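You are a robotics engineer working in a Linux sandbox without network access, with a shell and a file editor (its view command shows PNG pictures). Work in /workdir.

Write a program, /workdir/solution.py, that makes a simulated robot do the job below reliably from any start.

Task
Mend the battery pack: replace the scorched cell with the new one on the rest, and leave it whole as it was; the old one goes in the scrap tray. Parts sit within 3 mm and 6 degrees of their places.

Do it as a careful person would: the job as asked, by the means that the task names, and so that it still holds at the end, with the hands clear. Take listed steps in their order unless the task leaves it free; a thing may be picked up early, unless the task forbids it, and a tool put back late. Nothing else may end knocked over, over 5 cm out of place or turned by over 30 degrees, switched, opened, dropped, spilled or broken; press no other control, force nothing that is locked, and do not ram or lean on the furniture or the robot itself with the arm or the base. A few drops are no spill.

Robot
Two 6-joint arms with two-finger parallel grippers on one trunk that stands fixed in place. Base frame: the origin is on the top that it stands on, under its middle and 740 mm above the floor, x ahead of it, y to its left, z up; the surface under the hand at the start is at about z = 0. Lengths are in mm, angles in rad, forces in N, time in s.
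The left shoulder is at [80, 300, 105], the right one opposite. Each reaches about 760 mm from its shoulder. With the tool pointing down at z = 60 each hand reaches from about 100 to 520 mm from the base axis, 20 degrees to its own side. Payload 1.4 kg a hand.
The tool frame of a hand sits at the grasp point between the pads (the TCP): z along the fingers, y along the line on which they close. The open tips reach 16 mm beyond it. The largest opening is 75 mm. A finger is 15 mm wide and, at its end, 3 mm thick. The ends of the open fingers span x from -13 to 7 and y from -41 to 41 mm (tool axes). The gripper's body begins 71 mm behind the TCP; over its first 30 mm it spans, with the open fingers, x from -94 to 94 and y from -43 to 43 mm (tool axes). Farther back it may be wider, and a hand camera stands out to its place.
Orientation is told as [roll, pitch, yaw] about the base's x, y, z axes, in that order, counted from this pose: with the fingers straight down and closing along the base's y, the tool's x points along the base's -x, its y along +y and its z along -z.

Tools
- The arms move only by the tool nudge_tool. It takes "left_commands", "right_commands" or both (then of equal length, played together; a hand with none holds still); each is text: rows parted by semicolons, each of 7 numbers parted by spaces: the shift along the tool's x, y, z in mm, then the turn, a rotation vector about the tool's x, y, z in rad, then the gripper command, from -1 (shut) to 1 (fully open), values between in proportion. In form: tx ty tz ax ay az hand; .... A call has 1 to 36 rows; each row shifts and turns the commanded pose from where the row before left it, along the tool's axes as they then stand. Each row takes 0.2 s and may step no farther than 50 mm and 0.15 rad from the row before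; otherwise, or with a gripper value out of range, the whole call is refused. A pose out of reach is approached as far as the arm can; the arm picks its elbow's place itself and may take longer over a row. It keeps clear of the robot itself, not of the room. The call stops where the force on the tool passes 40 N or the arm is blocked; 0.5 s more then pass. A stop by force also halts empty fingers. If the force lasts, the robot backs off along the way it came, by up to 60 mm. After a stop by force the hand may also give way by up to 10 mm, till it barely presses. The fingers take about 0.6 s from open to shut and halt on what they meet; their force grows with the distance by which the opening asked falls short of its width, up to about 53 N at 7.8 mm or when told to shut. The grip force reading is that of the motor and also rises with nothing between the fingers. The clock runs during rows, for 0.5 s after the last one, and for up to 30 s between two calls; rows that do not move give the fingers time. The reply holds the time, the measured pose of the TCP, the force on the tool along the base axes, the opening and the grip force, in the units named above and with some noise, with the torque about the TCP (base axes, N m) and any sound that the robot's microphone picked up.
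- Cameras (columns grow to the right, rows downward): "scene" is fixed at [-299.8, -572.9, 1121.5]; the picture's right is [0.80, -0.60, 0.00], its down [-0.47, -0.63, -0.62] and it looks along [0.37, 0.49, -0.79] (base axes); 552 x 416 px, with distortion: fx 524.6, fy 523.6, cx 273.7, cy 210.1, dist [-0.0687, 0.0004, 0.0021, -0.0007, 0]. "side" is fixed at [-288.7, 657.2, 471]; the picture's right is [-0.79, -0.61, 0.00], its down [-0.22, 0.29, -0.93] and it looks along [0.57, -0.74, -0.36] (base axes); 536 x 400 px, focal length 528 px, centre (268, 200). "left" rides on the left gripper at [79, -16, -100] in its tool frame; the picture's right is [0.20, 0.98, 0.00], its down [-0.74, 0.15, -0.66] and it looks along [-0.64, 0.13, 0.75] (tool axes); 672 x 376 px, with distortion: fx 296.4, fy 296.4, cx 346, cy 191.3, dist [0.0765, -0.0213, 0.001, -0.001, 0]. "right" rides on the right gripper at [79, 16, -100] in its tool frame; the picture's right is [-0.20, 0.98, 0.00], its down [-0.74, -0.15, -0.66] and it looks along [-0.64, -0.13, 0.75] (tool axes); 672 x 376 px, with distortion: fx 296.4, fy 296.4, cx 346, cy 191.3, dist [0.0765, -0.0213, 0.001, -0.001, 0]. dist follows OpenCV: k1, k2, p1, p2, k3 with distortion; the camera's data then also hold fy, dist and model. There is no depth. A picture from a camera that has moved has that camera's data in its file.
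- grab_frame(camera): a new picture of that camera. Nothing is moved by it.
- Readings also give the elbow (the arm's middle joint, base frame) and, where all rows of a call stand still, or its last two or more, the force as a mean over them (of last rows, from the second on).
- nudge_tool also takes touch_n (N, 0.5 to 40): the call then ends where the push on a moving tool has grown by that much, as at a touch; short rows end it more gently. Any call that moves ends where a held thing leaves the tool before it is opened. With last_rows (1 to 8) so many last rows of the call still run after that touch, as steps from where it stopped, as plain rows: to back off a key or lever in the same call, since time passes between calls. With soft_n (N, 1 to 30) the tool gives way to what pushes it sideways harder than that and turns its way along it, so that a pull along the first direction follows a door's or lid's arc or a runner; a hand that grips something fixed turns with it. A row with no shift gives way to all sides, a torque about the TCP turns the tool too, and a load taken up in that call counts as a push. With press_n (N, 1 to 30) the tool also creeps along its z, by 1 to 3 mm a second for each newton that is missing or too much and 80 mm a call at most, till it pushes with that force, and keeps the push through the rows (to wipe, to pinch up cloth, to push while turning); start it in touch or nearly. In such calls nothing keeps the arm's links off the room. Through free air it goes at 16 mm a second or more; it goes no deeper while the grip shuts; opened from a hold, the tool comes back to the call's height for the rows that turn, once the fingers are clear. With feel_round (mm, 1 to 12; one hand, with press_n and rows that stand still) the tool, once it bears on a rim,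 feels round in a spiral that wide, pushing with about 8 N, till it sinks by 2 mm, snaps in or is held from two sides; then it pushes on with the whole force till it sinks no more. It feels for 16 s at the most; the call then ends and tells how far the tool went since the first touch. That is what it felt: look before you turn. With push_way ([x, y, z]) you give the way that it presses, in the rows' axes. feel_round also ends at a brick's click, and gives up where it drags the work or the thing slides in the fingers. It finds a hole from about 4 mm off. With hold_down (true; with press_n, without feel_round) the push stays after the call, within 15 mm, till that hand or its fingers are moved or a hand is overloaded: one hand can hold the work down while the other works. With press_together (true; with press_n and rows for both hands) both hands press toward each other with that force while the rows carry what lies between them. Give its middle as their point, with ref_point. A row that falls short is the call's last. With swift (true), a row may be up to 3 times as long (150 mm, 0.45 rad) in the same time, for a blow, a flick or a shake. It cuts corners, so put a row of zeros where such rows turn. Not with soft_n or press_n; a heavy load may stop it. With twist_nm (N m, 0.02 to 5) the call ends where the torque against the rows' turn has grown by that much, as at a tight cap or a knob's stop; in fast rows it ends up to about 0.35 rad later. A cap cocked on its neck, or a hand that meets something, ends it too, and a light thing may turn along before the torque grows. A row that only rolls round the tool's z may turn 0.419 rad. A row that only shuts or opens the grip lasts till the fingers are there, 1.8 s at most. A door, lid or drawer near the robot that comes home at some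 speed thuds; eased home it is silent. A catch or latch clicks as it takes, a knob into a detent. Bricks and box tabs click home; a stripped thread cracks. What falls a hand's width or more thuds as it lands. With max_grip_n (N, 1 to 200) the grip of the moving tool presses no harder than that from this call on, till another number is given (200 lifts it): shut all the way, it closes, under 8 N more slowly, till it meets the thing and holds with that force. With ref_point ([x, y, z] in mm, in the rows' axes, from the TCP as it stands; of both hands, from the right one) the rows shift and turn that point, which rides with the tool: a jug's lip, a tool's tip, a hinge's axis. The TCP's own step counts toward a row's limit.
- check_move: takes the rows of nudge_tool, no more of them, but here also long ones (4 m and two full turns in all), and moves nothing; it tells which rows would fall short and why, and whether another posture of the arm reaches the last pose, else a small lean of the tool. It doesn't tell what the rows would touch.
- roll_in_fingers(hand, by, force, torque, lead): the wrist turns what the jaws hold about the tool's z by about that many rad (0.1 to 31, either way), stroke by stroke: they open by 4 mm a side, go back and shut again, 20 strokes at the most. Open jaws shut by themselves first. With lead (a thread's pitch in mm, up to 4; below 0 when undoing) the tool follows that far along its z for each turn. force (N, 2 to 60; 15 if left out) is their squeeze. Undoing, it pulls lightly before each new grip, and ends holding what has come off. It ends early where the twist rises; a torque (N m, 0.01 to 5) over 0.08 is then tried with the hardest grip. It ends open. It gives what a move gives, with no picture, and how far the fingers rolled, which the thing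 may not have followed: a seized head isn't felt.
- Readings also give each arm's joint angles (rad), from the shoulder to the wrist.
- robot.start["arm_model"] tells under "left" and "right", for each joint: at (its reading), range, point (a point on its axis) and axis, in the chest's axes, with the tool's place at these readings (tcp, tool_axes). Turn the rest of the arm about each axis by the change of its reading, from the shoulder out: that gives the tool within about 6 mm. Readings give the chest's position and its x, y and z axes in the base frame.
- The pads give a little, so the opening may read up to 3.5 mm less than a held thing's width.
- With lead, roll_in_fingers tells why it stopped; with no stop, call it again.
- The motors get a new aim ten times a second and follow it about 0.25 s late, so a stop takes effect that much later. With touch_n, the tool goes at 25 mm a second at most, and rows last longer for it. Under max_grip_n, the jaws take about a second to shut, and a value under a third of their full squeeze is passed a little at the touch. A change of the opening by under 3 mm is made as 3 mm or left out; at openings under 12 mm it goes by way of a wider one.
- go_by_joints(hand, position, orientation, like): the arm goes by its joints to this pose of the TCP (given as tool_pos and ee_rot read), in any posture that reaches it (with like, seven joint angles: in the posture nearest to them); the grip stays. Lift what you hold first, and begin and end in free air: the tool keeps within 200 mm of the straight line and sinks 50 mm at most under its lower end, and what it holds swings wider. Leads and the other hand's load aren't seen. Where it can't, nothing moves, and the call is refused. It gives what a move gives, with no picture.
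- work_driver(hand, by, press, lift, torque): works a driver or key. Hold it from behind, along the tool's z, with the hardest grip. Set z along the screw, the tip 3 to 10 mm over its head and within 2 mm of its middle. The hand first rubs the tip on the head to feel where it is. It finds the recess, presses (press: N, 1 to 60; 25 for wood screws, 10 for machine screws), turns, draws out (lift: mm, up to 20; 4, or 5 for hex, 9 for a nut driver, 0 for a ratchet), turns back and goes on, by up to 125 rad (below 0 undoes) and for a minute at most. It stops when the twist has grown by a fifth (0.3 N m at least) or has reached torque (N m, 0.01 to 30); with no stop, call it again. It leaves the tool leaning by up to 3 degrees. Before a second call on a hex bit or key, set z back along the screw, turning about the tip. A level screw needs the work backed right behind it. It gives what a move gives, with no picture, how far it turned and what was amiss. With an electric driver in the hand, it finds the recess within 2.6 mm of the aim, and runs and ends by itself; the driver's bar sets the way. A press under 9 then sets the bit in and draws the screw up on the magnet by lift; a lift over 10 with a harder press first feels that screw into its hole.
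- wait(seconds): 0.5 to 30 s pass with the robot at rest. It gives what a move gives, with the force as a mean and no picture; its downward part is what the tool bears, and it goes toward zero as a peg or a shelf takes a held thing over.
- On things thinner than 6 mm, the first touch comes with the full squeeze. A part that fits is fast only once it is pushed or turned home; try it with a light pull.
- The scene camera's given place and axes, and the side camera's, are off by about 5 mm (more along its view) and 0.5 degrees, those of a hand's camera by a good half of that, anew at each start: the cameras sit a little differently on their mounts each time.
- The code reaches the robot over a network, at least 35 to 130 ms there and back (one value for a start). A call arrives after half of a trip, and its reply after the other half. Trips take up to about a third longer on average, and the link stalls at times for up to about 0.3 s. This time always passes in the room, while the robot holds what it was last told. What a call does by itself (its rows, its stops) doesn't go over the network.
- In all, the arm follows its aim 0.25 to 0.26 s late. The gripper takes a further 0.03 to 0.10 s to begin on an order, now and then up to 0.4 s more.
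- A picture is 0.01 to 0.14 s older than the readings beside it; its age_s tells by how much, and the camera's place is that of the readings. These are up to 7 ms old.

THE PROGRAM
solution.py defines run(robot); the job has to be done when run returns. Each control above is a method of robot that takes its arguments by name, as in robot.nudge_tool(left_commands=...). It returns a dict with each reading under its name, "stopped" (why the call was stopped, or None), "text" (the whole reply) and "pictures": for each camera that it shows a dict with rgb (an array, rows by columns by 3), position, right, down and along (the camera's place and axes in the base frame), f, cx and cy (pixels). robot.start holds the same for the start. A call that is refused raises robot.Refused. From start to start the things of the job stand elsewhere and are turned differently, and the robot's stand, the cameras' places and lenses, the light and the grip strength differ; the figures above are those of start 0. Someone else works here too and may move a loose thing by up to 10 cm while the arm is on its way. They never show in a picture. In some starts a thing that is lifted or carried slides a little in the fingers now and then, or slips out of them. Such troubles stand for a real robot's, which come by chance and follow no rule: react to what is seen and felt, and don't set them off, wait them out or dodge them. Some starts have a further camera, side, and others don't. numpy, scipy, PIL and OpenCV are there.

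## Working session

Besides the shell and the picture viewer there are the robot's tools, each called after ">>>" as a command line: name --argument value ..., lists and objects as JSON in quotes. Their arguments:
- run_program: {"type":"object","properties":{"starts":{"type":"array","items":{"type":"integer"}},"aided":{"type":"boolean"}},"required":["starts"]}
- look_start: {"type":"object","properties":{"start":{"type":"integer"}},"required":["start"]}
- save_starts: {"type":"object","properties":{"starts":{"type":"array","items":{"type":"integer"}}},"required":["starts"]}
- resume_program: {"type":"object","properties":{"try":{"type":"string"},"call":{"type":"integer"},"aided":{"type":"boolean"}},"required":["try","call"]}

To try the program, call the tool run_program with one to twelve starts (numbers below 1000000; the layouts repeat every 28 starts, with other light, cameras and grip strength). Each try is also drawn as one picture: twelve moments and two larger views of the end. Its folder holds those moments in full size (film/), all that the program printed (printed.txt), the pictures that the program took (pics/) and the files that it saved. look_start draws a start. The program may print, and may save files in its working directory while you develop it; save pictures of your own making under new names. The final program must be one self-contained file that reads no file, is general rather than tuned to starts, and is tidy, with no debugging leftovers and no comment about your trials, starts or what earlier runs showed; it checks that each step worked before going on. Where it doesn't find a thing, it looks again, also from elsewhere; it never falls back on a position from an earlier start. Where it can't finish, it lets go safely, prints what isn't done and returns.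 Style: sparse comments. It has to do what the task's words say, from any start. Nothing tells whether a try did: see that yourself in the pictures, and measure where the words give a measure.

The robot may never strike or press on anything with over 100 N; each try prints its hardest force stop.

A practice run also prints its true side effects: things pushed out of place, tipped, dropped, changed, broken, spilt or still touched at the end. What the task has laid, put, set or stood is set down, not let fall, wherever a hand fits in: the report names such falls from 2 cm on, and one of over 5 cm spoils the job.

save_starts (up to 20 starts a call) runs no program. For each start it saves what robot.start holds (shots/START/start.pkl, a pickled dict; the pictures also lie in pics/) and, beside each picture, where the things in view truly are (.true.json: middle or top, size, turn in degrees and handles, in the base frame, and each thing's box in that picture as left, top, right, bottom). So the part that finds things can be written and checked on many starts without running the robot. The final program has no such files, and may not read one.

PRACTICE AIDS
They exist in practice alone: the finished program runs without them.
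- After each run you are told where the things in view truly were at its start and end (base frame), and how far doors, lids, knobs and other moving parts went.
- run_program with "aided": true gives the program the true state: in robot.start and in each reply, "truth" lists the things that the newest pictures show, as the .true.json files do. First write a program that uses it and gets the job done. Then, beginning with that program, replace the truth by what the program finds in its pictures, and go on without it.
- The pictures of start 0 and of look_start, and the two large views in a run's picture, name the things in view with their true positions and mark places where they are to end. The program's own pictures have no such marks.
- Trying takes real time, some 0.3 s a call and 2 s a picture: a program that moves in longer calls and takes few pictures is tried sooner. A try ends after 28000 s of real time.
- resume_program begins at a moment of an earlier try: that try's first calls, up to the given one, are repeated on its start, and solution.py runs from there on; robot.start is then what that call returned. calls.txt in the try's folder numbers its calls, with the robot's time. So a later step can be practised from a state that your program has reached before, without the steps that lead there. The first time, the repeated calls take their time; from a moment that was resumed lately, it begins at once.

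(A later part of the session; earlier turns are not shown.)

```bash
cd /workdir; cat src/e_scene.py
```

```text
# ---------------------------------------------------------------- keeping track of things

ON_TABLE = np.array([60, 60, 0.2, 1e-3, 1e-3, 0.5])
LAID = np.array([3, 3, 0.3, 2e-3, 2e-3, 0.05])
ASKEW = np.array([60, 60, 10, 0.15, 0.15, 0.5])
SEATED = np.array([0.2, 0.2, 0.2, 2e-3, 1e-3, 1e-3])
IN_HAND = np.array([0.6, 0.4, 0.6, 0.008, 0.014, 0.008])
SLID = np.array([3, 1, 6, 0.03, 0.12, 0.05])
SWELLING = 0.4
FINGER_EDGES = np.array([[(7, 2.45, 11), (7.1, 6.15, -11.3)], [(7.05, 5.8, -11.3), (6.8, 20.2, -45)],
                         [(-35.3, 0, -25), (-13.9, 0, 5)]])
GAINS = np.diag([0, 0.9, 1.5, 1.2, 1.5, 1.5, 1.5, 0]) - 0.5
GAINS[:, TABLE], GAINS[TABLE], GAINS[:, HIDDEN] = -1, 0, 0
GAINS[DARK, WHITE], GAINS[RED, BROWN] = 0, 0.6
CELL_SIZE, MAP_CORNER = 5, np.array([-150, -750])
MAP = np.moveaxis(np.mgrid[:220, :300, :1], 0, -1)[:, :, 0] * CELL_SIZE + [*MAP_CORNER, 0]


def on_map(layer, points):
    index = np.clip(np.round((points[..., :2] - MAP_CORNER) / CELL_SIZE).astype(int), 0, np.array(layer.shape) - 1)
    return layer[index[..., 0], index[..., 1]]


def distance_to(region):
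    return ndimage.distance_transform_edt(~region) * CELL_SIZE if region.any() else np.full(region.shape, 1e3)


def paint(canvas, points, colour):
    """Fills the outline of points, given in the camera's axes, in a picture of half the size."""
    if (points[:, 2] > 10).any():
        cv2.fillConvexPoly(canvas, cv2.convexHull(np.int32(project(points) * 4)), int(colour), shift=3)


class Scene:
    """One Kalman filter over the poses of all parts and the calibrations of both arms."""

    def __init__(self, arms):
        self.arms = arms
        rolls = [turn(X, a * np.pi / 2) for a in (0, 1, -1, 2)]
        self.shell = Part('pack', SHELL, (YELLOW, WHITE, TEAL), depth=1.5, handle=LID_SEAT, weight=2.5)
        self.plug = Part('connector', PLUG)
        self.lid = Part('lid', LID, (WHITE, DARK), rolls, depth=1.5)
        self.clips = [Part('clip', CLIP, (YELLOW,), rolls[:2] + rolls[3:] + [turn(Y, np.pi / 2)], depth=7)
                      for _ in range(2)]
        self.cells = [Part('cell', cell_solids(TEAL)) for _ in range(3)]
        self.old = Part('scorched cell', cell_solids(BROWN), (BROWN,), play=(1, 1, 20, 60, 60, 1), weight=0.45)
        self.new = Part('new cell', cell_solids(TEAL), (TEAL,), play=(1, 1, 20, 60, 60, 1), weight=0.45)
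        self.tray = Part('scrap tray', TRAY, (RED,), blur=3)
        self.parts = [self.shell, self.plug, self.tray, *self.cells, self.old, self.new, self.lid, *self.clips]
        size = 0
        for thing in arms + self.parts:
            thing.slot = slice(size, size + (30 if thing in arms else 6))
            size = thing.slot.stop
        self.zero = np.zeros(size)
        self.P = np.diag(np.r_[CALIBRATION_SPREAD, CALIBRATION_SPREAD, self.zero[60:]] ** 2)
        self.postures = {arm: arm.q for arm in arms}
        for part, seat in zip([self.lid] + self.clips, [LID_SEAT] + CLIP_SEATS):
            part.parent, part.local, part.seat = self.shell, seat, seat
            self.P[part.slot, part.slot] = np.diag((SEATED * (1 if part is self.lid else 3)) ** 2)
        self.bare, self.ever_bare, self.bulky = (np.zeros(MAP.shape[:2], bool) for _ in range(3))
        self.from_tall = distance_to(self.bulky)
        self.plug_votes, self.tight, self.target, self.failed = 0, False, None, []

    def pose(self, thing, x=None):
        x = self.zero if x is None else x
        if isinstance(thing, Part):
            return self.pose(thing.parent, x) @ thing.local @ twist(x[thing.slot])
        return np.eye(4) if thing is None else thing.pose(change=x[thing.slot])

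    def camera(self, view, x=None):
        arm, change = view.arm, (self.zero if x is None else x)[view.arm.slot]
        return arm.pose(view.q, view.gap, change) @ arm.mount @ twist((arm.calibration + change)[MOUNT])

    def known(self):
        return [part for part in self.parts if part.local is not None
                and not (isinstance(part.parent, Part) and part.parent.local is None)]

    def load(self, arm):
        return next((part for part in self.parts if part.parent is arm), None)

    def root(self, part):
        return part.parent if isinstance(part.parent, Part) else part

    def carrier(self, part):
        return self.root(part).parent

    def shake(self, part, size):
        """Allows for the part having slid on the table by about `size` mm."""
        self.P = self.loosened(part, size * np.array([1, 1, 0, 0, 0, 0.01]), np.eye(4))

    def family(self, root):
        return [root] + [part for part in self.parts if part.parent is root]

    @contextlib.contextmanager
    def supposing(self, part, pose):
        before, part.parent, part.local = (part.parent, part.local), None, pose
        yield
        part.parent, part.local = before

    def loosened(self, part, spread, axes):
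        """The covariance with the part's pose less sure by `spread`, given in those axes."""
        turned = np.kron(np.eye(2), self.pose(part)[:3, :3].T @ axes[:3, :3]) * spread
        P = self.P.copy()
        P[part.slot, part.slot] += turned @ turned.T
        return P

    def put(self, part, parent, local, spread):
        """Starts the part afresh at a pose in its parent, with a spread in the parent's axes."""
        part.parent, part.local, part.seen = parent, local, None
        self.P[part.slot] = self.P[:, part.slot] = 0
        self.P = self.loosened(part, spread, self.pose(parent))

    def hand_over(self, part, parent, spread):
        self.put(part, parent, inverse(self.pose(parent)) @ self.pose(part), spread)

    def commit(self, x, P):
        for arm in self.arms:
            arm.calibration = arm.calibration + x[arm.slot]
        for part in self.known():
            part.local = part.local @ twist(x[part.slot])
        self.P = (P + P.T) / 2

    def age(self, arm, q):
        """Lets the posture-bound joint errors fade with the way that the arm has gone."""
        kept = 0.97 * np.exp(-norm(q - self.postures[arm]) / 0.6)
        self.postures[arm] = q
        rows = np.arange(len(self.zero))[arm.slot][DRIFT]
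        arm.calibration[DRIFT] *= kept
        self.P[rows] *= kept
        self.P[:, rows] *= kept
        self.P[rows, rows] += (1 - kept ** 2) * CALIBRATION_SPREAD[DRIFT] ** 2

    def edges(self, view, parts, x):
        """Points on the parts' edges that should show as a change of colour: owner, place, normal, colours."""
        to_camera = inverse(self.camera(view, x))
        solids = [(part, solid, T, inverse(T)) for part in self.known() for T in [to_camera @ self.pose(part, x)]
                  for solid in part.solids]
        colours = np.array([TABLE] + [solid.colour for _, solid, _, _ in solids])
        rows = []
        for i, (part, solid, T, back) in enumerate(solids):
            if part in parts:
                points, ways = solid.edges(back[:3, 3])
                rows.append(np.c_[apply(T, points), ways @ T[:3, :3].T, np.full(len(points), i + 1)])
        rows = np.vstack(rows)
        rows = rows[(rows[:, 2] > 15) & (view.colour_at(project(rows[:, :3])) != HIDDEN)
                    & (apply(inverse(to_camera), rows[:, :3])[:, 2] > 4)]
        normals = (project(rows[:, :3] + 0.1 * rows[:, 3:6]) - project(rows[:, :3]))[:, ::-1] * [1, -1]
        rows = np.c_[rows, normals / (norm(normals)[:, None] + 1e-12)]

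        def beside(distance):
            ways = rays(project(rows[:, :3]) + np.reshape([-distance, distance], (2, 1, 1)) * rows[:, 7:])
            ways = ways.reshape(-1, 3).T
            depths = [solid.depths(back[:3, 3], back[:3, :3] @ ways) for _, solid, _, back in solids]
            return np.argmin([np.full(ways.shape[1], 1e9)] + depths, 0).reshape(2, -1).T

        met = beside(0.15)
        keep = (met == rows[:, 6:7]).any(1) & (colours[met[:, 0]] != colours[met[:, 1]])
        rows, sides = rows[keep], colours[met[keep]]
        keep = ((colours[beside(2.0)] == sides) & (sides != HIDDEN)).all(1)
        owners = np.array([solids[int(i) - 1][0] for i in rows[keep, 6]], object)
        return owners, rows[keep, :3], rows[keep, 7:], sides[keep]

    def sensitivity(self, view, owners, points, normals, x):
        """How each edge point moves along its normal, in pixels, with the filter's state."""
        camera = self.camera(view, x)
        slope = np.c_[normals, -np.sum(normals * points[:, :2], 1) / points[:, 2]] * FOCUS / points[:, 2:]
        places = np.c_[apply(camera, points), np.ones(len(points))]
        levers = ((slope @ camera[:3, :3].T)[:, :, None] * places[:, None]).reshape(-1, 12)

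        def motions(pose, slot):
            back = inverse(pose(x))
            return np.array([(pose(x + step) @ back - np.eye(4))[:3].ravel() / 1e-6
                             for step in np.eye(len(x))[slot] * 1e-6]).T

        J = np.zeros((len(points), len(x)))
        J[:, view.arm.slot] = -levers @ motions(lambda y: self.camera(view, y), view.arm.slot)
        for thing in self.arms + self.parts:
            moved = [part for part in self.parts if thing in (part, part.parent, self.carrier(part))] + [thing]
            rows = np.array([owner in moved for owner in owners])
            if rows.any():
                J[rows, thing.slot] += levers[rows] @ motions(lambda y: self.pose(thing, y), thing.slot)
        return J

    def fit(self, view, edges, P, x=None, widest=14.0):
        """Fits the state to the picture's edges. Gives state, information and each part's share of found edges."""
        x = self.zero if x is None else x
        for remaining in range(5, -1, -1):
            owners, points, normals, sides = edges(x)
            if len(owners) < 10:
                return x, 0 * P, {}
            J = self.sensitivity(view, owners, points, normals, x)
            blur = np.array([getattr(owner, 'blur', 1.0) for owner in owners])
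            spread = np.minimum(1.3 * np.sqrt(abs(np.sum(J @ P * J, 1))), widest)
            places, scores = view.crossings(project(points), normals, sides, int(2.5 * (spread + blur).max()))
            # The border between two colours may show a little to one side, alike all along.
            pairs = np.sort(sides) @ [8, 1]
            signs = (pairs[:, None] == np.unique(pairs)) * np.sign(np.diff(sides))
            step, moved = self.zero, 0 * blur
            for narrowing in np.geomspace(1, 0.25, 7):
                scale = np.maximum(spread * narrowing, 0.7 * blur)[:, None]
                shares = scores * np.exp(-0.5 * ((places - moved[:, None]) / scale) ** 2)
                shares /= (shares.sum(1, keepdims=True) + 0.1) * (2 * scale) ** 2
                weights, pulls = shares.sum(1), np.sum(shares * places, 1)
                shared = signs / (weights @ abs(signs) + SWELLING ** -2)
                K = J.T - (J.T * weights) @ signs @ shared.T
                H = K * weights @ J
                step = np.linalg.solve(np.eye(len(x)) + P @ H, P @ (K @ pulls + H @ x)) - x
                moved = J @ step + shared @ ((pulls - weights * (J @ step)) @ signs)
            x = x + step
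            if remaining == 0 or (spread.max() < 2.8 and abs(moved / blur).max() < 1.5):
                break
            widest = max(2.5, min(spread.max(), widest) / 2.5)
        found = ((abs(places - moved[:, None]) < 1.3 * blur[:, None]) & (scores > 0.2)).any(1)
        quality = {}
        for owner in {None, *owners}:
            rows = (owners == owner) | (owner is None)
            if rows.sum() >= 10:
                expected, met = (normals[r].T @ normals[r] + 1.5 * np.eye(2) for r in (rows, rows & found))
                quality[owner] = np.linalg.eigvals(np.linalg.solve(expected, met)).real.min()
        return x, H, quality

    def accept(self, view, fitted, P):
        x, H, quality = fitted
        P = np.linalg.solve(np.eye(len(x)) + P @ H, P)
        # The linear model is off in proportion to the angles that are still unknown.
        self.commit(x, P + np.diag(P.diagonal()) * 2 * P.diagonal()[view.arm.slot][OFFSETS].max())
        for part in self.parts:
            if quality.get(part, 0) > 0.45:
                part.seen = view
                if part.parent is self.shell:
                    self.shell.seen = view

    def finger_edges(self, view, x):
        to_camera = inverse(self.camera(view, x)) @ view.arm.pose(view.q, view.gap, x[view.arm.slot])
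        lines = FINGER_EDGES[:3 if view.width > 20 else 2] + [0, view.width / 2, 0]
        lines = apply(to_camera, np.vstack([lines, lines[:, ::-1] * [1, -1, 1]]))
        points = np.linspace(lines[:, 0], lines[:, 1], 12)[1:-1].reshape(-1, 3)
        normals = np.tile(np.diff(project(lines), axis=1)[:, 0, ::-1] * [1, -1], (10, 1))
        normals /= norm(normals)[:, None]
        behind = view.colour_at(project(points) + 14 * normals)
        keep = (behind == TABLE) | (behind == WHITE)
        return np.full(keep.sum(), view.arm), points[keep], normals[keep], np.c_[0 * behind + DARK, behind][keep]

    def prepare(self, view):
        """Checks the camera's mount against the empty fingers, then blanks out both arms."""
        arm = view.arm
        if not self.load(arm):
            fitted = self.fit(view, lambda x: self.finger_edges(view, x), self.P)
            if fitted[2].get(None, 0) > 0.6:
                self.accept(view, fitted, self.P)
        balls = arm.other.spheres()[0]
        balls[:, :3] = apply(inverse(self.camera(view)), balls[:, :3])
        tips = [inverse(arm.mount @ twist(change))[:3, 3] for change in (arm.calibration[MOUNT], np.zeros(6))]
        view.hide(balls, project(tips[0]) - project(tips[1]))

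    def guesses(self, view, root):
        """Poses on the table at which the thing covers a blob of its colours well, the best first."""
        camera = self.camera(view)
        to_camera, colours = inverse(camera), view.colours[::2, ::2].copy()
        colours[(colours == TABLE) & ndimage.binary_dilation((colours != TABLE) & (colours != HIDDEN))] = HIDDEN
        shapes = [(part, solid.colour, solid.hull if part is root else apply(part.local, solid.hull))
                  for part in self.family(root) for solid in part.solids]
        for part in set(self.known()) - set(self.family(root)):
            for solid in part.solids:
                if solid.colour in root.marks:
                    paint(colours, apply(to_camera @ self.pose(part), solid.hull), HIDDEN)
        radius = norm(root.hull).max()

        def score(T, share=False):
            canvas = np.zeros_like(colours)
            for _, colour, hull in shapes:
                paint(canvas, apply(to_camera @ T, hull), colour)
            gains = GAINS[canvas[canvas > 0], colours[canvas > 0]]
            return gains.sum() / (len(gains) + 10 if share else 1)

        def climb(best, T):
            for size in (16, 16, 8, 8, 4, 2):
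                for step in (shift(size), shift(y=size), turn(Z, 0.7 * size / radius)):
                    for move in (step, inverse(step)):
                        upright = shift(*T[:3, 3]) @ turn(Z, heading(T))
                        moved = upright @ move @ inverse(upright) @ T
                        best, T = max((best, T), (score(moved), moved), key=lambda option: option[0])
            return best, T

        blobs = []
        for colour in root.marks:
            _, _, stats, centres = cv2.connectedComponentsWithStats(np.uint8(colours == colour))
            for area, centre in zip(stats[1:, 4], centres[1:]):
                way = camera[:3, :3] @ rays(2 * centre)
                area *= (2 * (camera[2, 3] - 15) / way[2] / FOCUS) ** 2
                if way[2] < -0.25 and 120 < area < 6 * radius ** 2:
                    blobs.append((area * GAINS[colour, colour], colour, way))
        turns = np.arange(-np.pi, np.pi, min(0.4, 12 / radius))
        if root.local is not None and radius > 50:
            turns = heading(root.local) + turns[abs(turns) < np.pi / 2]
        found = []
        for rest, (_, colour, way) in itertools.product(root.rests, sorted(blobs, key=lambda b: -b[0])[:5]):
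            options = []
            for part in {part for part, shade, _ in shapes if shade == colour}:
                anchor = np.vstack([hull for p, shade, hull in shapes if p is part and shade == colour]).mean(0)
                for angle in turns:
                    T = turn(Z, angle) @ root.resting(rest)
                    point = apply(T, anchor)
                    T = shift(*(camera[:3, 3] + way * (point[2] - camera[2, 3]) / way[2] - point)) @ T
                    options.append((score(T), T))
            found += [climb(*option) for option in sorted(options, key=lambda option: -option[0])[:2]]
        found = [(score(T, True), T) for _, T in sorted(found, key=lambda option: -option[0])[:4]]
        return [option for option in found if option[0] > 0.15]

    def track(self, view, root, insist):
        """Follows a thing and what sits in it; if it has moved and is wanted, finds it anew."""
        def edges(x):
            return self.edges(view, self.family(root), x)

        def attempt(P, x=None):
            fitted = self.fit(view, edges, P, x)
            if fitted[2].get(None, 0) > 0.55:
                self.accept(view, fitted, P)
                return True

        def starts():
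            lying = ASKEW if root.dropped else ON_TABLE * root.play
            if before is not None:
                yield before, SLID if root.parent else lying
            if root.parent is None:
                root.local = before
                yield from ((T, lying) for _, T in self.guesses(view, root))

        before, sure = root.local, self.P.copy()
        if before is not None and attempt(sure) or not insist:
            return
        for start, spread in starts():
            self.put(root, root.parent, start, spread)
            x, H, quality = fitted = self.fit(view, edges, self.P, widest=9)
            if quality.get(None, 0) > 0.62:
                if before is not None:
                    change = x.copy()
                    change[root.slot] = offset(before, start @ twist(x[root.slot]))
                    x = np.linalg.solve(np.eye(len(x)) + sure @ H, sure @ H @ change)
                    root.local = before
                    if change @ H @ (change - x) < 50 and attempt(sure, x):
                        return
                root.local = start
                return self.accept(view, fitted, self.P)
        root.local, self.P = before, sure

    def observe(self, view, wanted=()):
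        """Takes in a picture that has just been taken."""
        self.age(view.arm, view.q)
        self.prepare(view)
        if self.load(view.arm):
            self.P = self.loosened(self.load(view.arm), IN_HAND / 4, view.arm.pose())
        for part in sorted(self.parts, key=lambda part: part.parent is not view.arm):
            if not isinstance(part.parent, Part) and (part in wanted or part.local is not None):
                self.track(view, part, part in wanted or part.parent is view.arm)
        if self.shell.seen is view and self.plug.local is None:
            self.seek_plug(view)

    def shares(self, view, xs, ys, z):
        """The share of each colour in a level patch, given in the pack's frame."""
        points = apply(inverse(self.camera(view)) @ self.pose(self.shell), list(itertools.product(xs, ys, [z])))
        return np.bincount(view.colour_at(project(points)), minlength=HIDDEN + 1) / len(points)

    def seek_plug(self, view):
        """The connector is on that side of the pack which shows its contacts rather than bare table."""
        sides = self.shares(view, range(-15, 16), (23, 26), 9) - self.shares(view, range(-15, 16), (-23, -26), 9)
        self.plug_votes += 2 * sides[YELLOW] - sides[TABLE]
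        if abs(self.plug_votes) > 2:
            self.put(self.plug, self.shell, turn(Z, np.pi * (self.plug_votes < 0)), SEATED)

    def chart(self, view):
        """Notes where the view shows bare table, and where something large."""
        camera = self.camera(view)
        points = apply(inverse(camera), MAP)
        steepness = camera[2, 3] / norm(points)
        colours = np.where((points[..., 2] > 30) & (steepness > 0.3), view.colour_at(project(points)), HIDDEN)
        patches, _ = ndimage.label(ndimage.binary_opening(colours == TABLE, np.ones((3, 3))))
        bare = (patches > 0) & (np.bincount(patches.ravel())[patches] > 300)
        taken = ndimage.binary_opening(~bare & (colours != HIDDEN), np.ones((2, 2)))
        self.bare = self.bare & ~(taken & (steepness > 0.65)) | bare
        self.ever_bare |= bare
        pale = taken & (colours != RED) & (colours != BROWN)
        self.bulky |= (distance_to(distance_to(~pale) > 45) < 65) & pale
        tall = self.bulky & ~self.ever_bare & (self.distances(self.known()) > 40)
        self.from_tall = distance_to(tall) - distance_to(~tall)

    def distances(self, parts):
        """The map of distances to those of the parts that are not carried."""
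        covered = np.zeros(MAP.shape[:2], np.uint8)
        for part in parts:
            if not self.carrier(part):
                corners = (apply(self.pose(part), part.hull)[:, :2] - MAP_CORNER) / CELL_SIZE
                cv2.fillConvexPoly(covered, cv2.convexHull(np.int32(np.round(corners[:, ::-1]))), 1)
        return distance_to(covered > 0)
```

```bash
cd /workdir; cat src/f_plan.py
```

```text
# ---------------------------------------------------------------- planning

HOME = np.array([-0.1, -0.45, -0.55, 1.45, 0, 0])
FOLDED = np.array([0, -0.5, 0.2, 1.3, 0, 0])
COLUMNS = np.array([(0, 0, 50, 2000), (60, 300, 55, 150), (60, -300, 55, 150)])
RANDOM = np.random.default_rng(0)
TALL, CLUTTER, HOVER, UNFIT = 275, 28, 45, 100
FIRM, HARDEST = 27, 35


def mirrored(arm, q):
    return q * np.array([arm.side, 1, 1, 1, arm.side, arm.side])


def tool_at(lean=0.0, spin=0.0, depth=0.0):
    """The tool's pose when its fingertips reach about `depth` below the origin."""
    return shift(z=5 * abs(np.sin(lean))) @ turn(Y, lean) @ turn(Z, spin) @ DOWN @ shift(2, 0, depth - 16)


def tilt(T):
    return np.arccos(np.clip(-T[2, 2], -1, 1))


def backed(T, height):
    """The tool drawn back along its fingers till it is about that much higher."""
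    return T @ shift(z=-height / max(-T[2, 2], 0.6))


def cheapest(options):
    return min(options, key=lambda option: option[0], default=(np.inf,))


def apart(first, second):
    """The smallest gap between two arms' spheres; the first may be a stack of postures."""
    gaps = norm(first[..., None, :3] - second[:, None, :, :3]) - first[..., None, 3] - second[:, None, :, 3]
    return gaps.min((-1, -2, -3)) - 5


def from_columns(spheres):
    beside = norm(spheres[..., None, :2] - COLUMNS[:, :2]) - COLUMNS[:, 2]
    return (np.maximum(beside, spheres[..., 2:3] - COLUMNS[:, 3]) - spheres[..., 3:]).min()


def crowding(gaps):
    gaps = np.asarray(gaps)
    return np.exp(-gaps.clip(0) / 12) + (gaps < 0) * (UNFIT - gaps)


class Space:
    """Rates an arm's postures by how clear they are of the robot, of tall things and of the parts."""

    def __init__(self, scene, arm, width, touched=None, alone=False, without=None):
        self.scene, self.arm, self.width = scene, arm, width
        self.other = None if alone else arm.other.spheres()
        solids = [(part, solid) for part in scene.known() for solid in part.solids
                  if without not in (part, scene.root(part)) and not scene.carrier(part)]
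        self.frames = np.array([inverse(scene.pose(p) @ shift(*s.middle)) for p, s in solids]).reshape(-1, 4, 4)
        self.halves = np.array([solid.half for _, solid in solids]).reshape(-1, 1, 3)
        self.touched = [touched is not None and touched in (part, part.parent) for part, _ in solids]

    def cost(self, q, working=False):
        """In work the fingers may be at the table and at the touched thing; else all stays above the clutter."""
        if q is None or joint_room(q) < 0:
            return 10 * UNFIT
        whole, load = self.arm.spheres(q, self.width), self.scene.load(self.arm)
        if load and not working:
            points = apply(self.arm.pose(q) @ load.local, np.vstack([solid.points[::5] for solid in load.solids]))
            whole = np.hstack([whole[:, :-3], [np.c_[points, 0 * points[:, 0]]] * 2, whole[:, -3:]])
        centres, heights, radii = whole[0, :-3, :3], whole[0, :-3, 2], whole[0, :-3, 3]
        local = centres @ self.frames[:, :3, :3].transpose(0, 2, 1) + self.frames[:, None, :3, 3]
        to_parts = norm((abs(local) - self.halves).clip(0)) - radii
        to_floor = heights - radii - (0 if working else CLUTTER)
        if working:
            to_parts[self.touched, :len(FINGER) * 2] += 30
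            to_floor[[0, 1, len(FINGER), len(FINGER) + 1]] += 30
        # Tall things mostly slope away, so coming over their foot is only discouraged.
        level = on_map(self.scene.from_tall, centres)
        above = np.minimum(heights - TALL, level + 200)
        upright, sloped = (np.maximum(gap, above) - radii for gap in (level, 0.94 * level + 0.3 * heights))
        gaps = [to_parts.min(initial=UNFIT), to_floor.min(), from_columns(whole[:, :-3]), sloped.min(),
                150 * joint_room(q)]
        if self.other is not None:
            gaps.append(apart(whole, self.other))
        return crowding(gaps).sum() + np.logaddexp(0, -upright.min() / 15)

    def work(self, T, force=0, exits=(backed, raised)):
        """The cost of reaching T, pushing upward there with that force, and leaving by the exits."""
        q = self.arm.joints(T)
        cost = self.cost(q, True) + 2 * tilt(T) ** 2
        for arm, failed in self.scene.failed:
            cost += 3 * (arm is self.arm) * np.exp(-norm(offset(failed, T) / np.repeat([60, 0.25], 3)))
        if force and cost < UNFIT:
            allowed = np.clip(force, -HARDEST, HARDEST)
            aim, share = self.arm.pushing(q, allowed)
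            gap = from_columns(self.arm.spheres(aim, self.width)[1, :-3])
            cost += min((force - share * allowed) ** 2 / 14, 20) + np.logaddexp(0, -gap / 4)
        for leave in exits:
            if cost < UNFIT / 2:
                cost += 0.5 * self.cost(self.arm.joints(leave(T, HOVER)))
        return cost if cost < UNFIT / 2 else np.inf

    def swept(self, T, recoil=0):
        """The room that the arm takes at T, on its way there, and when a pull of that force comes free."""
        postures = [self.arm.joints(pose) for pose in (T, backed(T, HOVER))]
        if recoil:
            postures += [self.arm.pushing(postures[0], recoil)[0], self.arm.joints(raised(T, HOVER))]
        return np.hstack([self.arm.spheres(q, self.width) for q in postures])

    def leg(self, start, end, arch):
        """Joint waypoints that keep the tool's height even, but for an arch."""
        first, last = self.arm.pose(start)[:3, 3], self.arm.pose(end)[:3, 3]
        length = max(norm(last - first), 150 * abs(end - start).max())
        path = []
        for t in np.linspace(0, 1, int(length / 25) + 2)[1:-1]:
            q = start + (end - start) * t
            T = self.arm.pose(q)
            height = first[2] + (last[2] - first[2]) * t + min(arch, length / 5) * np.sin(np.pi * t) ** 0.5
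            level = self.arm.joints(raised(T, height - T[2, 3]))
            path.append(q if level is None else level)
        return path + [end]

    def path(self, goal):
        """The direct way if it is clear, else one from two trees that grow out of both ends till they meet."""
        start = np.clip(self.arm.q, LOWER, UPPER)
        ends, limit = [(q, self.cost(q)) for q in (start, goal)], 1.2
        if ends[1][1] > max(UNFIT, ends[0][1]):
            raise Setback('there is no room for the %s arm' % self.arm.name)

        def clear(q):
            return self.cost(q) < max([limit] + [cost + 0.4 for end, cost in ends if abs(q - end).max() < 0.35])

        def run(a, b, arch=0):
            return list(itertools.takewhile(clear, self.leg(a, b, arch)))

        def direct(a, b):
            legs = (run(a, b, arch) for arch in (15 if self.scene.load(self.arm) else 40, 0))
            return next((leg for leg in legs if leg and leg[-1] is b), None)

        route, trees = direct(start, goal), ([[start]], [[goal]])
        if route:
            return route
        for limit in np.geomspace(1.2, 3, 400):
            target = np.array([start, goal, FOLDED]).T @ RANDOM.dirichlet([0.4, 0.4, 0.15])
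            target = np.clip(target + RANDOM.normal(0, RANDOM.uniform(0.05, 0.4), 6), LOWER, UPPER)
            met = []
            for tree in trees:
                branch = min(tree, key=lambda branch: norm(branch[-1] - target))
                leg = run(branch[-1], target)
                tree += [branch + leg[:n + 1] for n in range(len(leg))]
                met += [tree[-1]] if leg and leg[-1] is target else []
            if len(met) == 2:
                stops, route = met[0] + met[1][-2::-1], [start]
                while len(stops) > 1:
                    legs = ((n, direct(stops[0], stops[n])) for n in range(len(stops) - 1, 1, -2))
                    n, leg = next((found for found in legs if found[1]), (1, stops[1:2]))
                    stops, route = stops[n:], route + leg
                return route[1:]
        raise Setback('the %s arm has no clear way' % self.arm.name)


def room_for(scene, part):
    """The map of distances to anything but bare table and the part itself."""
    own = scene.family(part)
    others = [other for other in scene.known() if other not in own]
    return np.minimum(distance_to(~scene.bare & (scene.distances(own) > 15)) + 15, scene.distances(others))


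def free_spots(scene, part, near, stiffness=0.7):
    """Poses at which the part can lie on bare table, clear of everything, the nearest to a pose first."""
    room = room_for(scene, part)
    half = abs(part.hull).max(0)
    grid = MAP[MAP[:, 0, 0] > 90][::4, ::4].reshape(-1, 3)
    options = []
    for angle in np.arange(-np.pi, np.pi, np.pi / 8):
        T = part.resting(turn(Z, heading(near @ part.handle) + angle) @ inverse(part.handle))
        axis = apply(T, np.linspace(-half, half, 11) * [1, 0, 0])
        gaps = on_map(room, grid[:, None] + axis).min(1) - half[1]
        costs = norm(grid - near[:3, 3]) / 150 + stiffness * abs(angle) + (60 - gaps).clip(0) / 12
        options += [(cost, shift(*spot) @ T) for cost, spot in zip(costs[gaps > 25], grid[gaps > 25])]
    return sorted(options, key=lambda option: option[0])


def varied(part, spots, gap, count):
    """The first spots that differ from each other by the gap."""
    chosen, ends = [], np.full((1, 2, 3), np.inf)
    for cost, spot in spots[:4000]:
        placed = apply(spot, part.ends())
        if len(chosen) < count and norm(ends - placed).max(1).min() > gap:
            chosen.append((cost, spot))
            ends = np.vstack([ends, [placed]])
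    return chosen


def grasps(part):
    """Tool poses in the part's frame, each with the pose that the part then has in the hand."""
    free = part.round and part.parent is None
    for lean, spin in itertools.product(np.linspace(-0.7, 0.7, 11), (0, np.pi)):
        level = part.handle @ tool_at(lean, spin, part.depth)
        for roll in (0, -0.3, 0.3) if free else (0,):
            yield turn(X, roll) @ level, inverse(level)
        if free:
            yield turn(Z, np.pi / 2) @ level, inverse(turn(Z, np.pi / 2) @ level)


def opening_for(part, grasp):
    narrow = part.round and (part.parent or abs(grasp[2, 1]) > 0.1)
    return min(part.width(grasp) + (13 if narrow else 22), 75)


def plan_place(scene, arm, part, local, base, seats):
    """The best of the seats in `base` for a part that lies so in the hand."""
    space = Space(scene, arm, part.width(inverse(local)) + 10, scene.shell, alone=True, without=part)
    if base is scene.shell and (abs(local[1, 1]) < 0.95 or local[2, 2] > -0.7):
        seats = ()
    force = -FIRM if base is scene.shell and part is not scene.lid else 0
    return cheapest((cost + space.work(scene.pose(base) @ seat @ inverse(local), force), seat) for cost, seat in seats)


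def plan_pick(scene, part, pose, onward):
    """The best arm and grasp for the part at that pose, counting the cost of going on with it."""
    options = []
    for arm in scene.arms:
        space = Space(scene, arm, 0, scene.shell, alone=True, without=part)
        for grasp, local in grasps(part):
            space.width = opening_for(part, grasp)
            cost = space.work(pose @ grasp) + 4 * abs(grasp[2, 1]) + 3 * abs(local[1, 0])
            if cost < UNFIT:
                options.append((cost + onward(arm, local), arm, grasp, local))
    return cheapest(options)


def grips_along(part, places):
    """Holds on a seated part, each as the part, the tool's pose in its frame and the opening on the way."""
    return [(part, shift(x) @ grasp, opening_for(part, grasp)) for x in places for grasp, _ in grasps(part)]


def presses_on(part, places):
    """Holds with the shut fingertips level across the top of a seated part."""
    top = part.hull[:, 2].max()
    return [(part, shift(x, 0, top) @ turn(Z, spin) @ turn(X, roll) @ tool_at(), 0) for x in places
            for roll in np.linspace(-0.5, 0.5, 7) for spin in (-1.9, -1.57, -1.2, 1.2, 1.57, 1.9)]


def holds_near(scene, seat):
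    """Ways to hold the pack down against a pull at the seat, each with the push that it takes for each newton."""
    if scene.lid.parent is scene.shell:
        places = np.sign(seat) * np.arange(0, 66, 13)
        holds = grips_along(scene.lid, places) + presses_on(scene.lid, places)
    else:
        holds = [hold for cell in scene.cells
                 for hold in grips_along(cell, (-13, 0, 13)) + presses_on(cell, range(-20, 21, 10))]
    for part, hold, opening in holds:
        place = apply(part.local @ hold, [0, 0, 12])[0]
        leverage = (148 + np.sign(seat - place) * seat) / (148 + np.sign(seat - place) * place)
        if leverage < 2 and (part.local @ hold)[0, 2] * np.sign(seat - place) > -0.1:
            yield leverage, (part, hold, opening)


def plan_pull(scene, part, onward=lambda arm, local: 0):
    """The arm and grasp that pull a part out of the pack, and how the other hand holds the pack down."""
    options, force = [], FIRM + 5 * scene.tight
    for puller in scene.arms:
        space, pulls, swept = Space(scene, puller, 0, scene.shell, alone=True), [], []
        for grasp, local in grasps(part):
            space.width = opening_for(part, grasp)
            cost = space.work(scene.pose(part) @ grasp, force)
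            if cost < UNFIT:
                pulls.append((cost + onward(puller, local), puller, grasp, local))
                swept.append(space.swept(scene.pose(part) @ grasp, 0.85 * force))
        space, swept = Space(scene, puller.other, 0, scene.shell, alone=True), np.array(swept)
        for leverage, hold in holds_near(scene, part.local[0, 3]) if pulls else ():
            held, tool, space.width = hold
            cost = space.work(scene.pose(held) @ tool, 5 - force * leverage, [backed])
            if cost + min(pull[0] for pull in pulls) < min(cheapest(options)[0], UNFIT):
                cost += leverage - 1 + (space.width == 0) * (2 if held.round else 0.5)
                near = crowding(apart(swept, space.swept(scene.pose(held) @ tool)))
                options = [cheapest(options + [(cost + pull[0] + 2 * n, *pull[1:], hold)
                                               for pull, n in zip(pulls, near)])]
    return cheapest(options)


def plan_bench(scene):
    """Poses of the pack at which both hands can work on it, with their costs; the first is where it lies."""
    pack, room, options = scene.shell, room_for(scene, scene.shell), []

    def awkward(spot):
        reach = norm(apply(spot, pack.ends() / 4)[:, None, :2] - COLUMNS[1:, :2]).max()
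        return max(reach - 430, 0) / 30 + max(190 - spot[0, 3], 0) / 30

    spots = [(cost + awkward(spot), spot) for cost, spot in free_spots(scene, pack, shift(270) @ turn(Z, np.pi / 2), 1)
             if spot[1, 0] > 0.01]
    for _, spot in [(0, pack.local)] + varied(pack, sorted(spots, key=lambda spot: spot[0]), 40, 70):
        cost = (67 - on_map(room, apply(spot, np.linspace(*pack.ends(), 11))).min()).clip(0) / 25
        with scene.supposing(pack, spot):
            for clip in scene.clips:
                cost += plan_pull(scene, clip)[0] / 2 if cost < cheapest(options)[0] + 2 else np.inf
        options.append((cost, spot))
        if len(options) > 7 and cheapest(options)[0] < 3 + len(options) / 6:
            break
    least = min(cheapest(options)[0], UNFIT)
    return [(cost - least, spot @ turn(Z, flip)) for cost, spot in options for flip in (0, np.pi)]


def plan_view(scene, point, avoid):
    """The best arm and posture for a look at a point, from another side than the camera places to avoid."""
    options = []
    for arm in scene.arms:
        space = Space(scene, arm, 0, alone=True)
        for spin, lean, distance in itertools.product(np.arange(12) * np.pi / 6, (-0.3, 0, 0.3, 0.6), (100, 170)):
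            T = shift(*point) @ turn(Z, spin) @ tool_at(lean) @ shift(30, 0, -distance)
            eye, q = (T @ arm.mount)[:3, 3], arm.joints(T)
            cost = space.cost(q) + abs(lean) + distance / 200 + sum(3 * np.exp(-norm(eye - e) / 80) for e in avoid)
            if cost < UNFIT and not scene.load(arm):
                options.append((cost + 0.2 * norm(q - arm.q), arm, q))
    return cheapest(options)
```

```bash
cd /workdir; sed -n 1,300p src/g_task.py
```

```text
# ---------------------------------------------------------------- the job

SURVEY = [(-0.15, 1.95), (0.25, 1.0), (0, -1.0), (0.1, -1.9)]
RELAY, WORTH_MOVING = 12, 1.0
LID_TRIES = [(0, -0.7), (0, -0.7), (0, 0.4), (0, -1.7), (1.2, -0.5), (-1.2, -0.5)]
TRAY_SEATS = [(0, shift(z=13) @ turn(Z, angle)) for angle in np.arange(12) * np.pi / 6]


class Job:
    def __init__(self, robot):
        self.robot = robot
        self.arms = left, right = [Arm(robot, 'left', 1), Arm(robot, 'right', -1)]
        left.other, right.other = right, left
        self.scene = Scene(self.arms)
        self.done, self.origin, self.benches, self.misses = set(), None, [], 0

    # Looking

    def look(self, arm, wanted=(), pictures=None):
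        view = View((pictures or self.robot.grab_frame(camera=arm.name)['pictures'])[arm.name], arm)
        self.scene.observe(view, [self.scene.root(part) for part in wanted])
        return view

    def confirm(self, arm, part):
        view, root = self.look(arm, [part]), self.scene.root(part)
        if root.seen is not view:
            root.seen = None
            raise Setback('the %s is not where it was' % root.name)

    def survey(self, wanted, pictures=None):
        """Looks all over the table from above."""
        scene = self.scene
        first = [scene.shell] * (scene.shell in wanted)
        views = [self.look(arm, first, pictures) for arm in self.arms if pictures]
        for arm in self.arms:
            self.go_home(arm)
        for arm in self.arms:
            for wrist in SURVEY:
                arm.follow([mirrored(arm, np.r_[-0.65, -0.25, -0.27, 1.48, wrist])], 40)
                views.append(self.look(arm, first))
            self.go_home(arm)
        for view in views:
            scene.age(view.arm, view.q)
            for part in wanted:
                if part is not scene.shell:
                    scene.track(view, part, part.seen is None)
            scene.chart(view)

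    def view_of(self, point, eyes):
        """Looks at a point from a side other than those of the earlier looks."""
        cost, *plan = plan_view(self.scene, point, eyes)
        if cost > UNFIT:
            raise Setback('there is no place to look from')
        arm, q = plan
        self.go_home(arm.other)
        self.travel(arm, q)
        eyes.append((arm.pose() @ arm.mount)[:3, 3])
        return arm

    def find(self, part):
        part, eyes = self.scene.root(part), []
        while part.seen is None and part.local is not None and len(eyes) < 3:
            self.look(self.view_of(self.scene.pose(part)[:3, 3], eyes), [part])
        if part.seen is None:
            self.survey([part])
        if part.seen is None:
            raise Setback('the %s is not to be seen' % part.name)

    def inspect(self):
        """Tells which bay holds the scorched cell, and which way each cell points."""
        scene, eyes = self.scene, []
        votes = np.zeros((len(BAYS), 3, HIDDEN + 1))
        for x in (0, 70, -70, 0):
            view = self.look(self.view_of(apply(scene.pose(scene.shell), [x, 0, 12]), eyes))
            for i, bay in enumerate(BAYS):
                votes[i] += [scene.shares(view, bay[0, 3] + np.linspace(*span, 8), (-3, 0, 3), 20.5)
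                             for span in ((-20, 20), (27, 31), (-31, -27))]
            seen = votes[..., :HIDDEN].sum(2)
            shares = votes / (seen[..., None] + 0.01)
            teal, ways = shares[:, 0, TEAL], shares[:, 1, RED] - shares[:, 2, RED]
            if seen.min() > 0.5 and (teal < 0.3).sum() == 1 and abs(ways).min() > 0.3:
                for cell, i in zip([scene.old] + scene.cells, np.argsort(teal)):
                    cell.seat = BAYS[i] @ turn(Z, np.pi * (ways[i] < 0))
                    scene.put(cell, scene.shell, cell.seat, SEATED * [4, 1, 1, 1, 1, 1])
                scene.new.seat = scene.old.seat
                return scene.track(view, scene.shell, True)
        raise Setback('the scorched cell was not made out')

    # Moving

    def travel(self, arm, q):
        if q is None:
            raise Setback('a pose is out of reach')
        arm.follow(Space(self.scene, arm, max(arm.width, arm.opening)).path(q), 25 if self.scene.load(arm) else 38)

    def go_home(self, arm):
        if not arm.in_step:
            arm.reset_aim()
        if abs(arm.q - mirrored(arm, HOME)).max() > 0.1:
            arm.opening = 0
            self.travel(arm, mirrored(arm, HOME))

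    def over(self, arm, T, height):
        """A load comes and goes straight up and down, an empty hand along its fingers."""
        return (raised if self.scene.load(arm) else backed)(T, height)

    def rise(self, arm, height=HOVER):
        goals = (self.over(arm, arm.pose(), height * share) for share in (1, 0.8, 0.6, 0.4))
        arm.line(next((goal for goal in goals if arm.joints(goal) is not None), arm.pose()), 12, free=False)

    def hover(self, arm, part, tool, height=HOVER):
        """Brings the tool over its pose in the part's frame, following the part by sight."""
        scene = self.scene
        scene.target = arm, scene.pose(part) @ tool
        high = arm.joints(self.over(arm, scene.pose(part) @ tool, height + 25))
        extra = 25 * (not scene.load(arm) and Space(scene, arm, arm.opening).cost(high) < 2)
        for _ in range(4):
            self.travel(arm, arm.joints(self.over(arm, scene.pose(part) @ tool, height + extra)))
            self.confirm(arm, part)
            goal = scene.pose(part) @ tool
            if Space(scene, arm, arm.width, scene.shell, True, part).work(goal, exits=()) > UNFIT:
                raise Setback('the %s has to be reached another way' % part.name)
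            error = offset(self.over(arm, goal, height + extra), arm.pose())
            if norm(error[:3]) < 12 and norm(error[3:]) < 0.1:
                return
        raise Setback('the hand did not come to rest over the %s' % part.name)

    def descend(self, arm, part, tool, height, tolerance):
        for first in (True, False):
            before = self.over(arm, self.scene.pose(part) @ tool, height)
            arm.line(before, 12)
            if self.look(arm, [part]) is self.scene.root(part).seen or not first:
                break
            arm.line(self.over(arm, self.scene.pose(part) @ tool, HOVER), 12)
            self.confirm(arm, part)
        goal = self.over(arm, self.scene.pose(part) @ tool, height)
        if norm((goal - before)[:3, 3]) > 12:
            raise Setback('the %s has moved' % part.name)
        arm.settle(goal, tolerance)

    # Handling

    def close_on(self, arm, part, tool, opening):
        scene, arm.opening = self.scene, opening
        self.hover(arm, part, tool)
        self.descend(arm, part, tool, 22, 1.2)
        arm.line(scene.pose(part) @ tool, 8)
        arm.settle(scene.pose(part) @ tool, 1.5, tries=3)
        if norm(offset(scene.pose(part) @ tool, arm.pose())[:3]) > 4:
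            raise Setback('the fingers did not get round the %s' % part.name)
        arm.grip(0)
        if not -4 < arm.width - part.width(tool) < 2:
            arm.held_width = 0
            raise Setback('the fingers missed the %s' % part.name)
        scene.shake(scene.root(part), 1.5)

    def held_as(self, arm, part, grasp, local):
        """Where the part lies in the fingers that have just shut on it."""
        error = offset(arm.pose() @ inverse(grasp), self.scene.pose(part))
        return local @ twist(error * [1, 0, 1, 0, 1, 0])

    def take(self, arm, part, local):
        self.scene.bare |= self.scene.distances(self.scene.family(part)) < 15
        self.scene.put(part, arm, local, IN_HAND)
        arm.weight, part.dropped = part.weight, False

    def release(self, arm, parent, local, spread):
        arm.ease_off()
        self.scene.put(self.scene.load(arm), parent, local, spread)
        arm.let_go()
        self.rise(arm)

    def came_free(self, arm):
        with contextlib.suppress(Setback):
            low = HOVER + 25 - arm.pose()[2, 3]
            if arm.force or low > 15:
                arm.ease_off()
            if not self.scene.load(arm) and arm.opening == 0 and arm.width > 5:
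                arm.let_go()
            if low > 15:
                self.rise(arm, low)
            return True

    def withdraw(self):
        """Brings both hands up into free air, a pulling one first."""
        stuck = [arm for arm in sorted(self.arms, key=lambda arm: -arm.force) if not self.came_free(arm)]
        for arm in stuck:
            with contextlib.suppress(Setback):
                if arm.other not in stuck:
                    self.go_home(arm.other)
            self.came_free(arm)
        for arm in self.arms:
            if not arm.in_step:
                arm.reset_aim()

    def goal_cost(self, arm, part, local, base, seats):
        return min(plan_place(self.scene, arm, part, local, base, seats)[0], RELAY) if seats else 0

    def best_grasp(self, part, pose, base, seats):
        return plan_pick(self.scene, part, pose, lambda arm, local: self.goal_cost(arm, part, local, base, seats))

    def pick(self, part, base=None, seats=()):
        """Takes a loose part, if possible so that it can go straight to one of the seats."""
        self.find(part)
        cost, *plan = self.best_grasp(part, self.scene.pose(part), base, seats)
        if cost > UNFIT:
            part.seen = None
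            raise Setback('the %s is out of reach' % part.name)
        arm, grasp, local = plan
        self.go_home(arm.other)
        self.close_on(arm, part, grasp, opening_for(part, grasp))
        self.take(arm, part, self.held_as(arm, part, grasp, local))
        if part is self.scene.shell:
            self.origin = self.origin or (arm, arm.q, part.local)
        self.rise(arm)

    def hold_down(self, arm, part, hold, opening):
        arm.opening = opening
        if opening:
            self.close_on(arm, part, hold, opening)
        else:
            self.hover(arm, part, hold)
            self.descend(arm, part, hold, 12, 1.0)
            arm.line(raised(self.scene.pose(part) @ hold, -2), 6, free=False)
        arm.push(-HARDEST, rows=5)

    def pull_out(self, part, base=None, seats=()):
        """One hand holds the pack down while the other pulls the part out of its seat."""
        scene = self.scene
        self.find(scene.shell)
        cost, *plan = plan_pull(scene, part, lambda arm, local: self.goal_cost(arm, part, local, base, seats) / 6)
        if cost > UNFIT:
            raise Setback('both hands do not fit in at the %s' % part.name)
        puller, grasp, local, (held, hold, opening) = plan
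        holder = puller.other
        self.go_home(puller)
        self.hold_down(holder, held, hold, opening)
        self.close_on(puller, part, grasp, opening_for(part, grasp))
        gap = (holder.pose() - scene.pose(held) @ hold)[:3, 3]
        if norm(gap[:2]) > 13 or gap[2] < -18:
            raise Setback('the holding fingers slid off')
        local, q, start = self.held_as(puller, part, grasp, local), puller.q, puller.pose()
        pressed = holder.pose()[2, 3]
        for force in np.linspace(0, HARDEST, 10)[2:]:
            puller.push(force, q, 2)
            lift, yielded = puller.pose()[2, 3] - start[2, 3], holder.pose()[2, 3] - pressed
            if lift > 22 or yielded > 4:
                break
        if lift < 22 + 2.2 * max(yielded, 0):
            scene.tight = True
            raise Setback('the %s sits too tight' % part.name)
        self.take(puller, part, local)
        with contextlib.suppress(Shortfall):
            puller.line(raised(start, HOVER), 15, free=False)
        self.withdraw()
        scene.shake(scene.shell, 3)
        self.look(holder, [scene.shell])

    def lay_down(self, arm, base, seat):
        """Sets the held part down on the table or in the tray."""
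        scene, part = self.scene, self.scene.load(arm)
        if base:
            self.hover(arm, base, seat @ inverse(part.local))
        else:
            scene.target = arm, seat @ inverse(part.local)
            self.travel(arm, arm.joints(raised(seat @ inverse(part.local), HOVER)))
            self.look(arm, [part])
        goal = scene.pose(base) @ seat @ inverse(part.local)
        arm.line(raised(goal, 10), 10)
        arm.settle(raised(goal, 10), 2.5, apply(part.local, part.ends()), 3)
        arm.line(raised(goal, -6), 5, free=False)
        floor = part.lowest(goal @ part.local)
        if (scene.pose(part) - goal @ part.local)[2, 3] > 13:
            scene.bare &= norm(MAP - goal[:3, 3] * [1, 1, 0]) > 30
            raise Setback('something lies under the %s' % part.name)
        self.release(arm, None, raised(part.flat(scene.pose(part)), floor), LAID)
        self.look(arm, [part])

    def park(self, part, base=None, seats=()):
        """Lays the held part on bare table, from where it can go on to one of the seats."""
        scene, arm = self.scene, part.parent
        self.go_home(arm.other)
        space, options = Space(scene, arm, arm.width + 14, alone=True), []
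        near = scene.pose(part)
        if seats:
            near = shift(*([330, 0, 0] - near[:3, 3])) @ near
        elif part in scene.clips:
            near = scene.pose(scene.shell) @ shift(2.2 * part.seat[0, 3])
        for cost, spot in free_spots(scene, part, near)[:2000]:
            if len(options) == 40:
                break
            cost += space.work(spot @ inverse(part.local))
            if cost < UNFIT:
                options.append((cost, spot))
        if seats:
            options = [(cost + self.best_grasp(part, spot, base, seats)[0], spot) for cost, spot in options]
        cost, *spot = cheapest(options)
        if cost > UNFIT:
            raise Setback('there is no room to put the %s down' % part.name)
        self.lay_down(arm, None, *spot)
```

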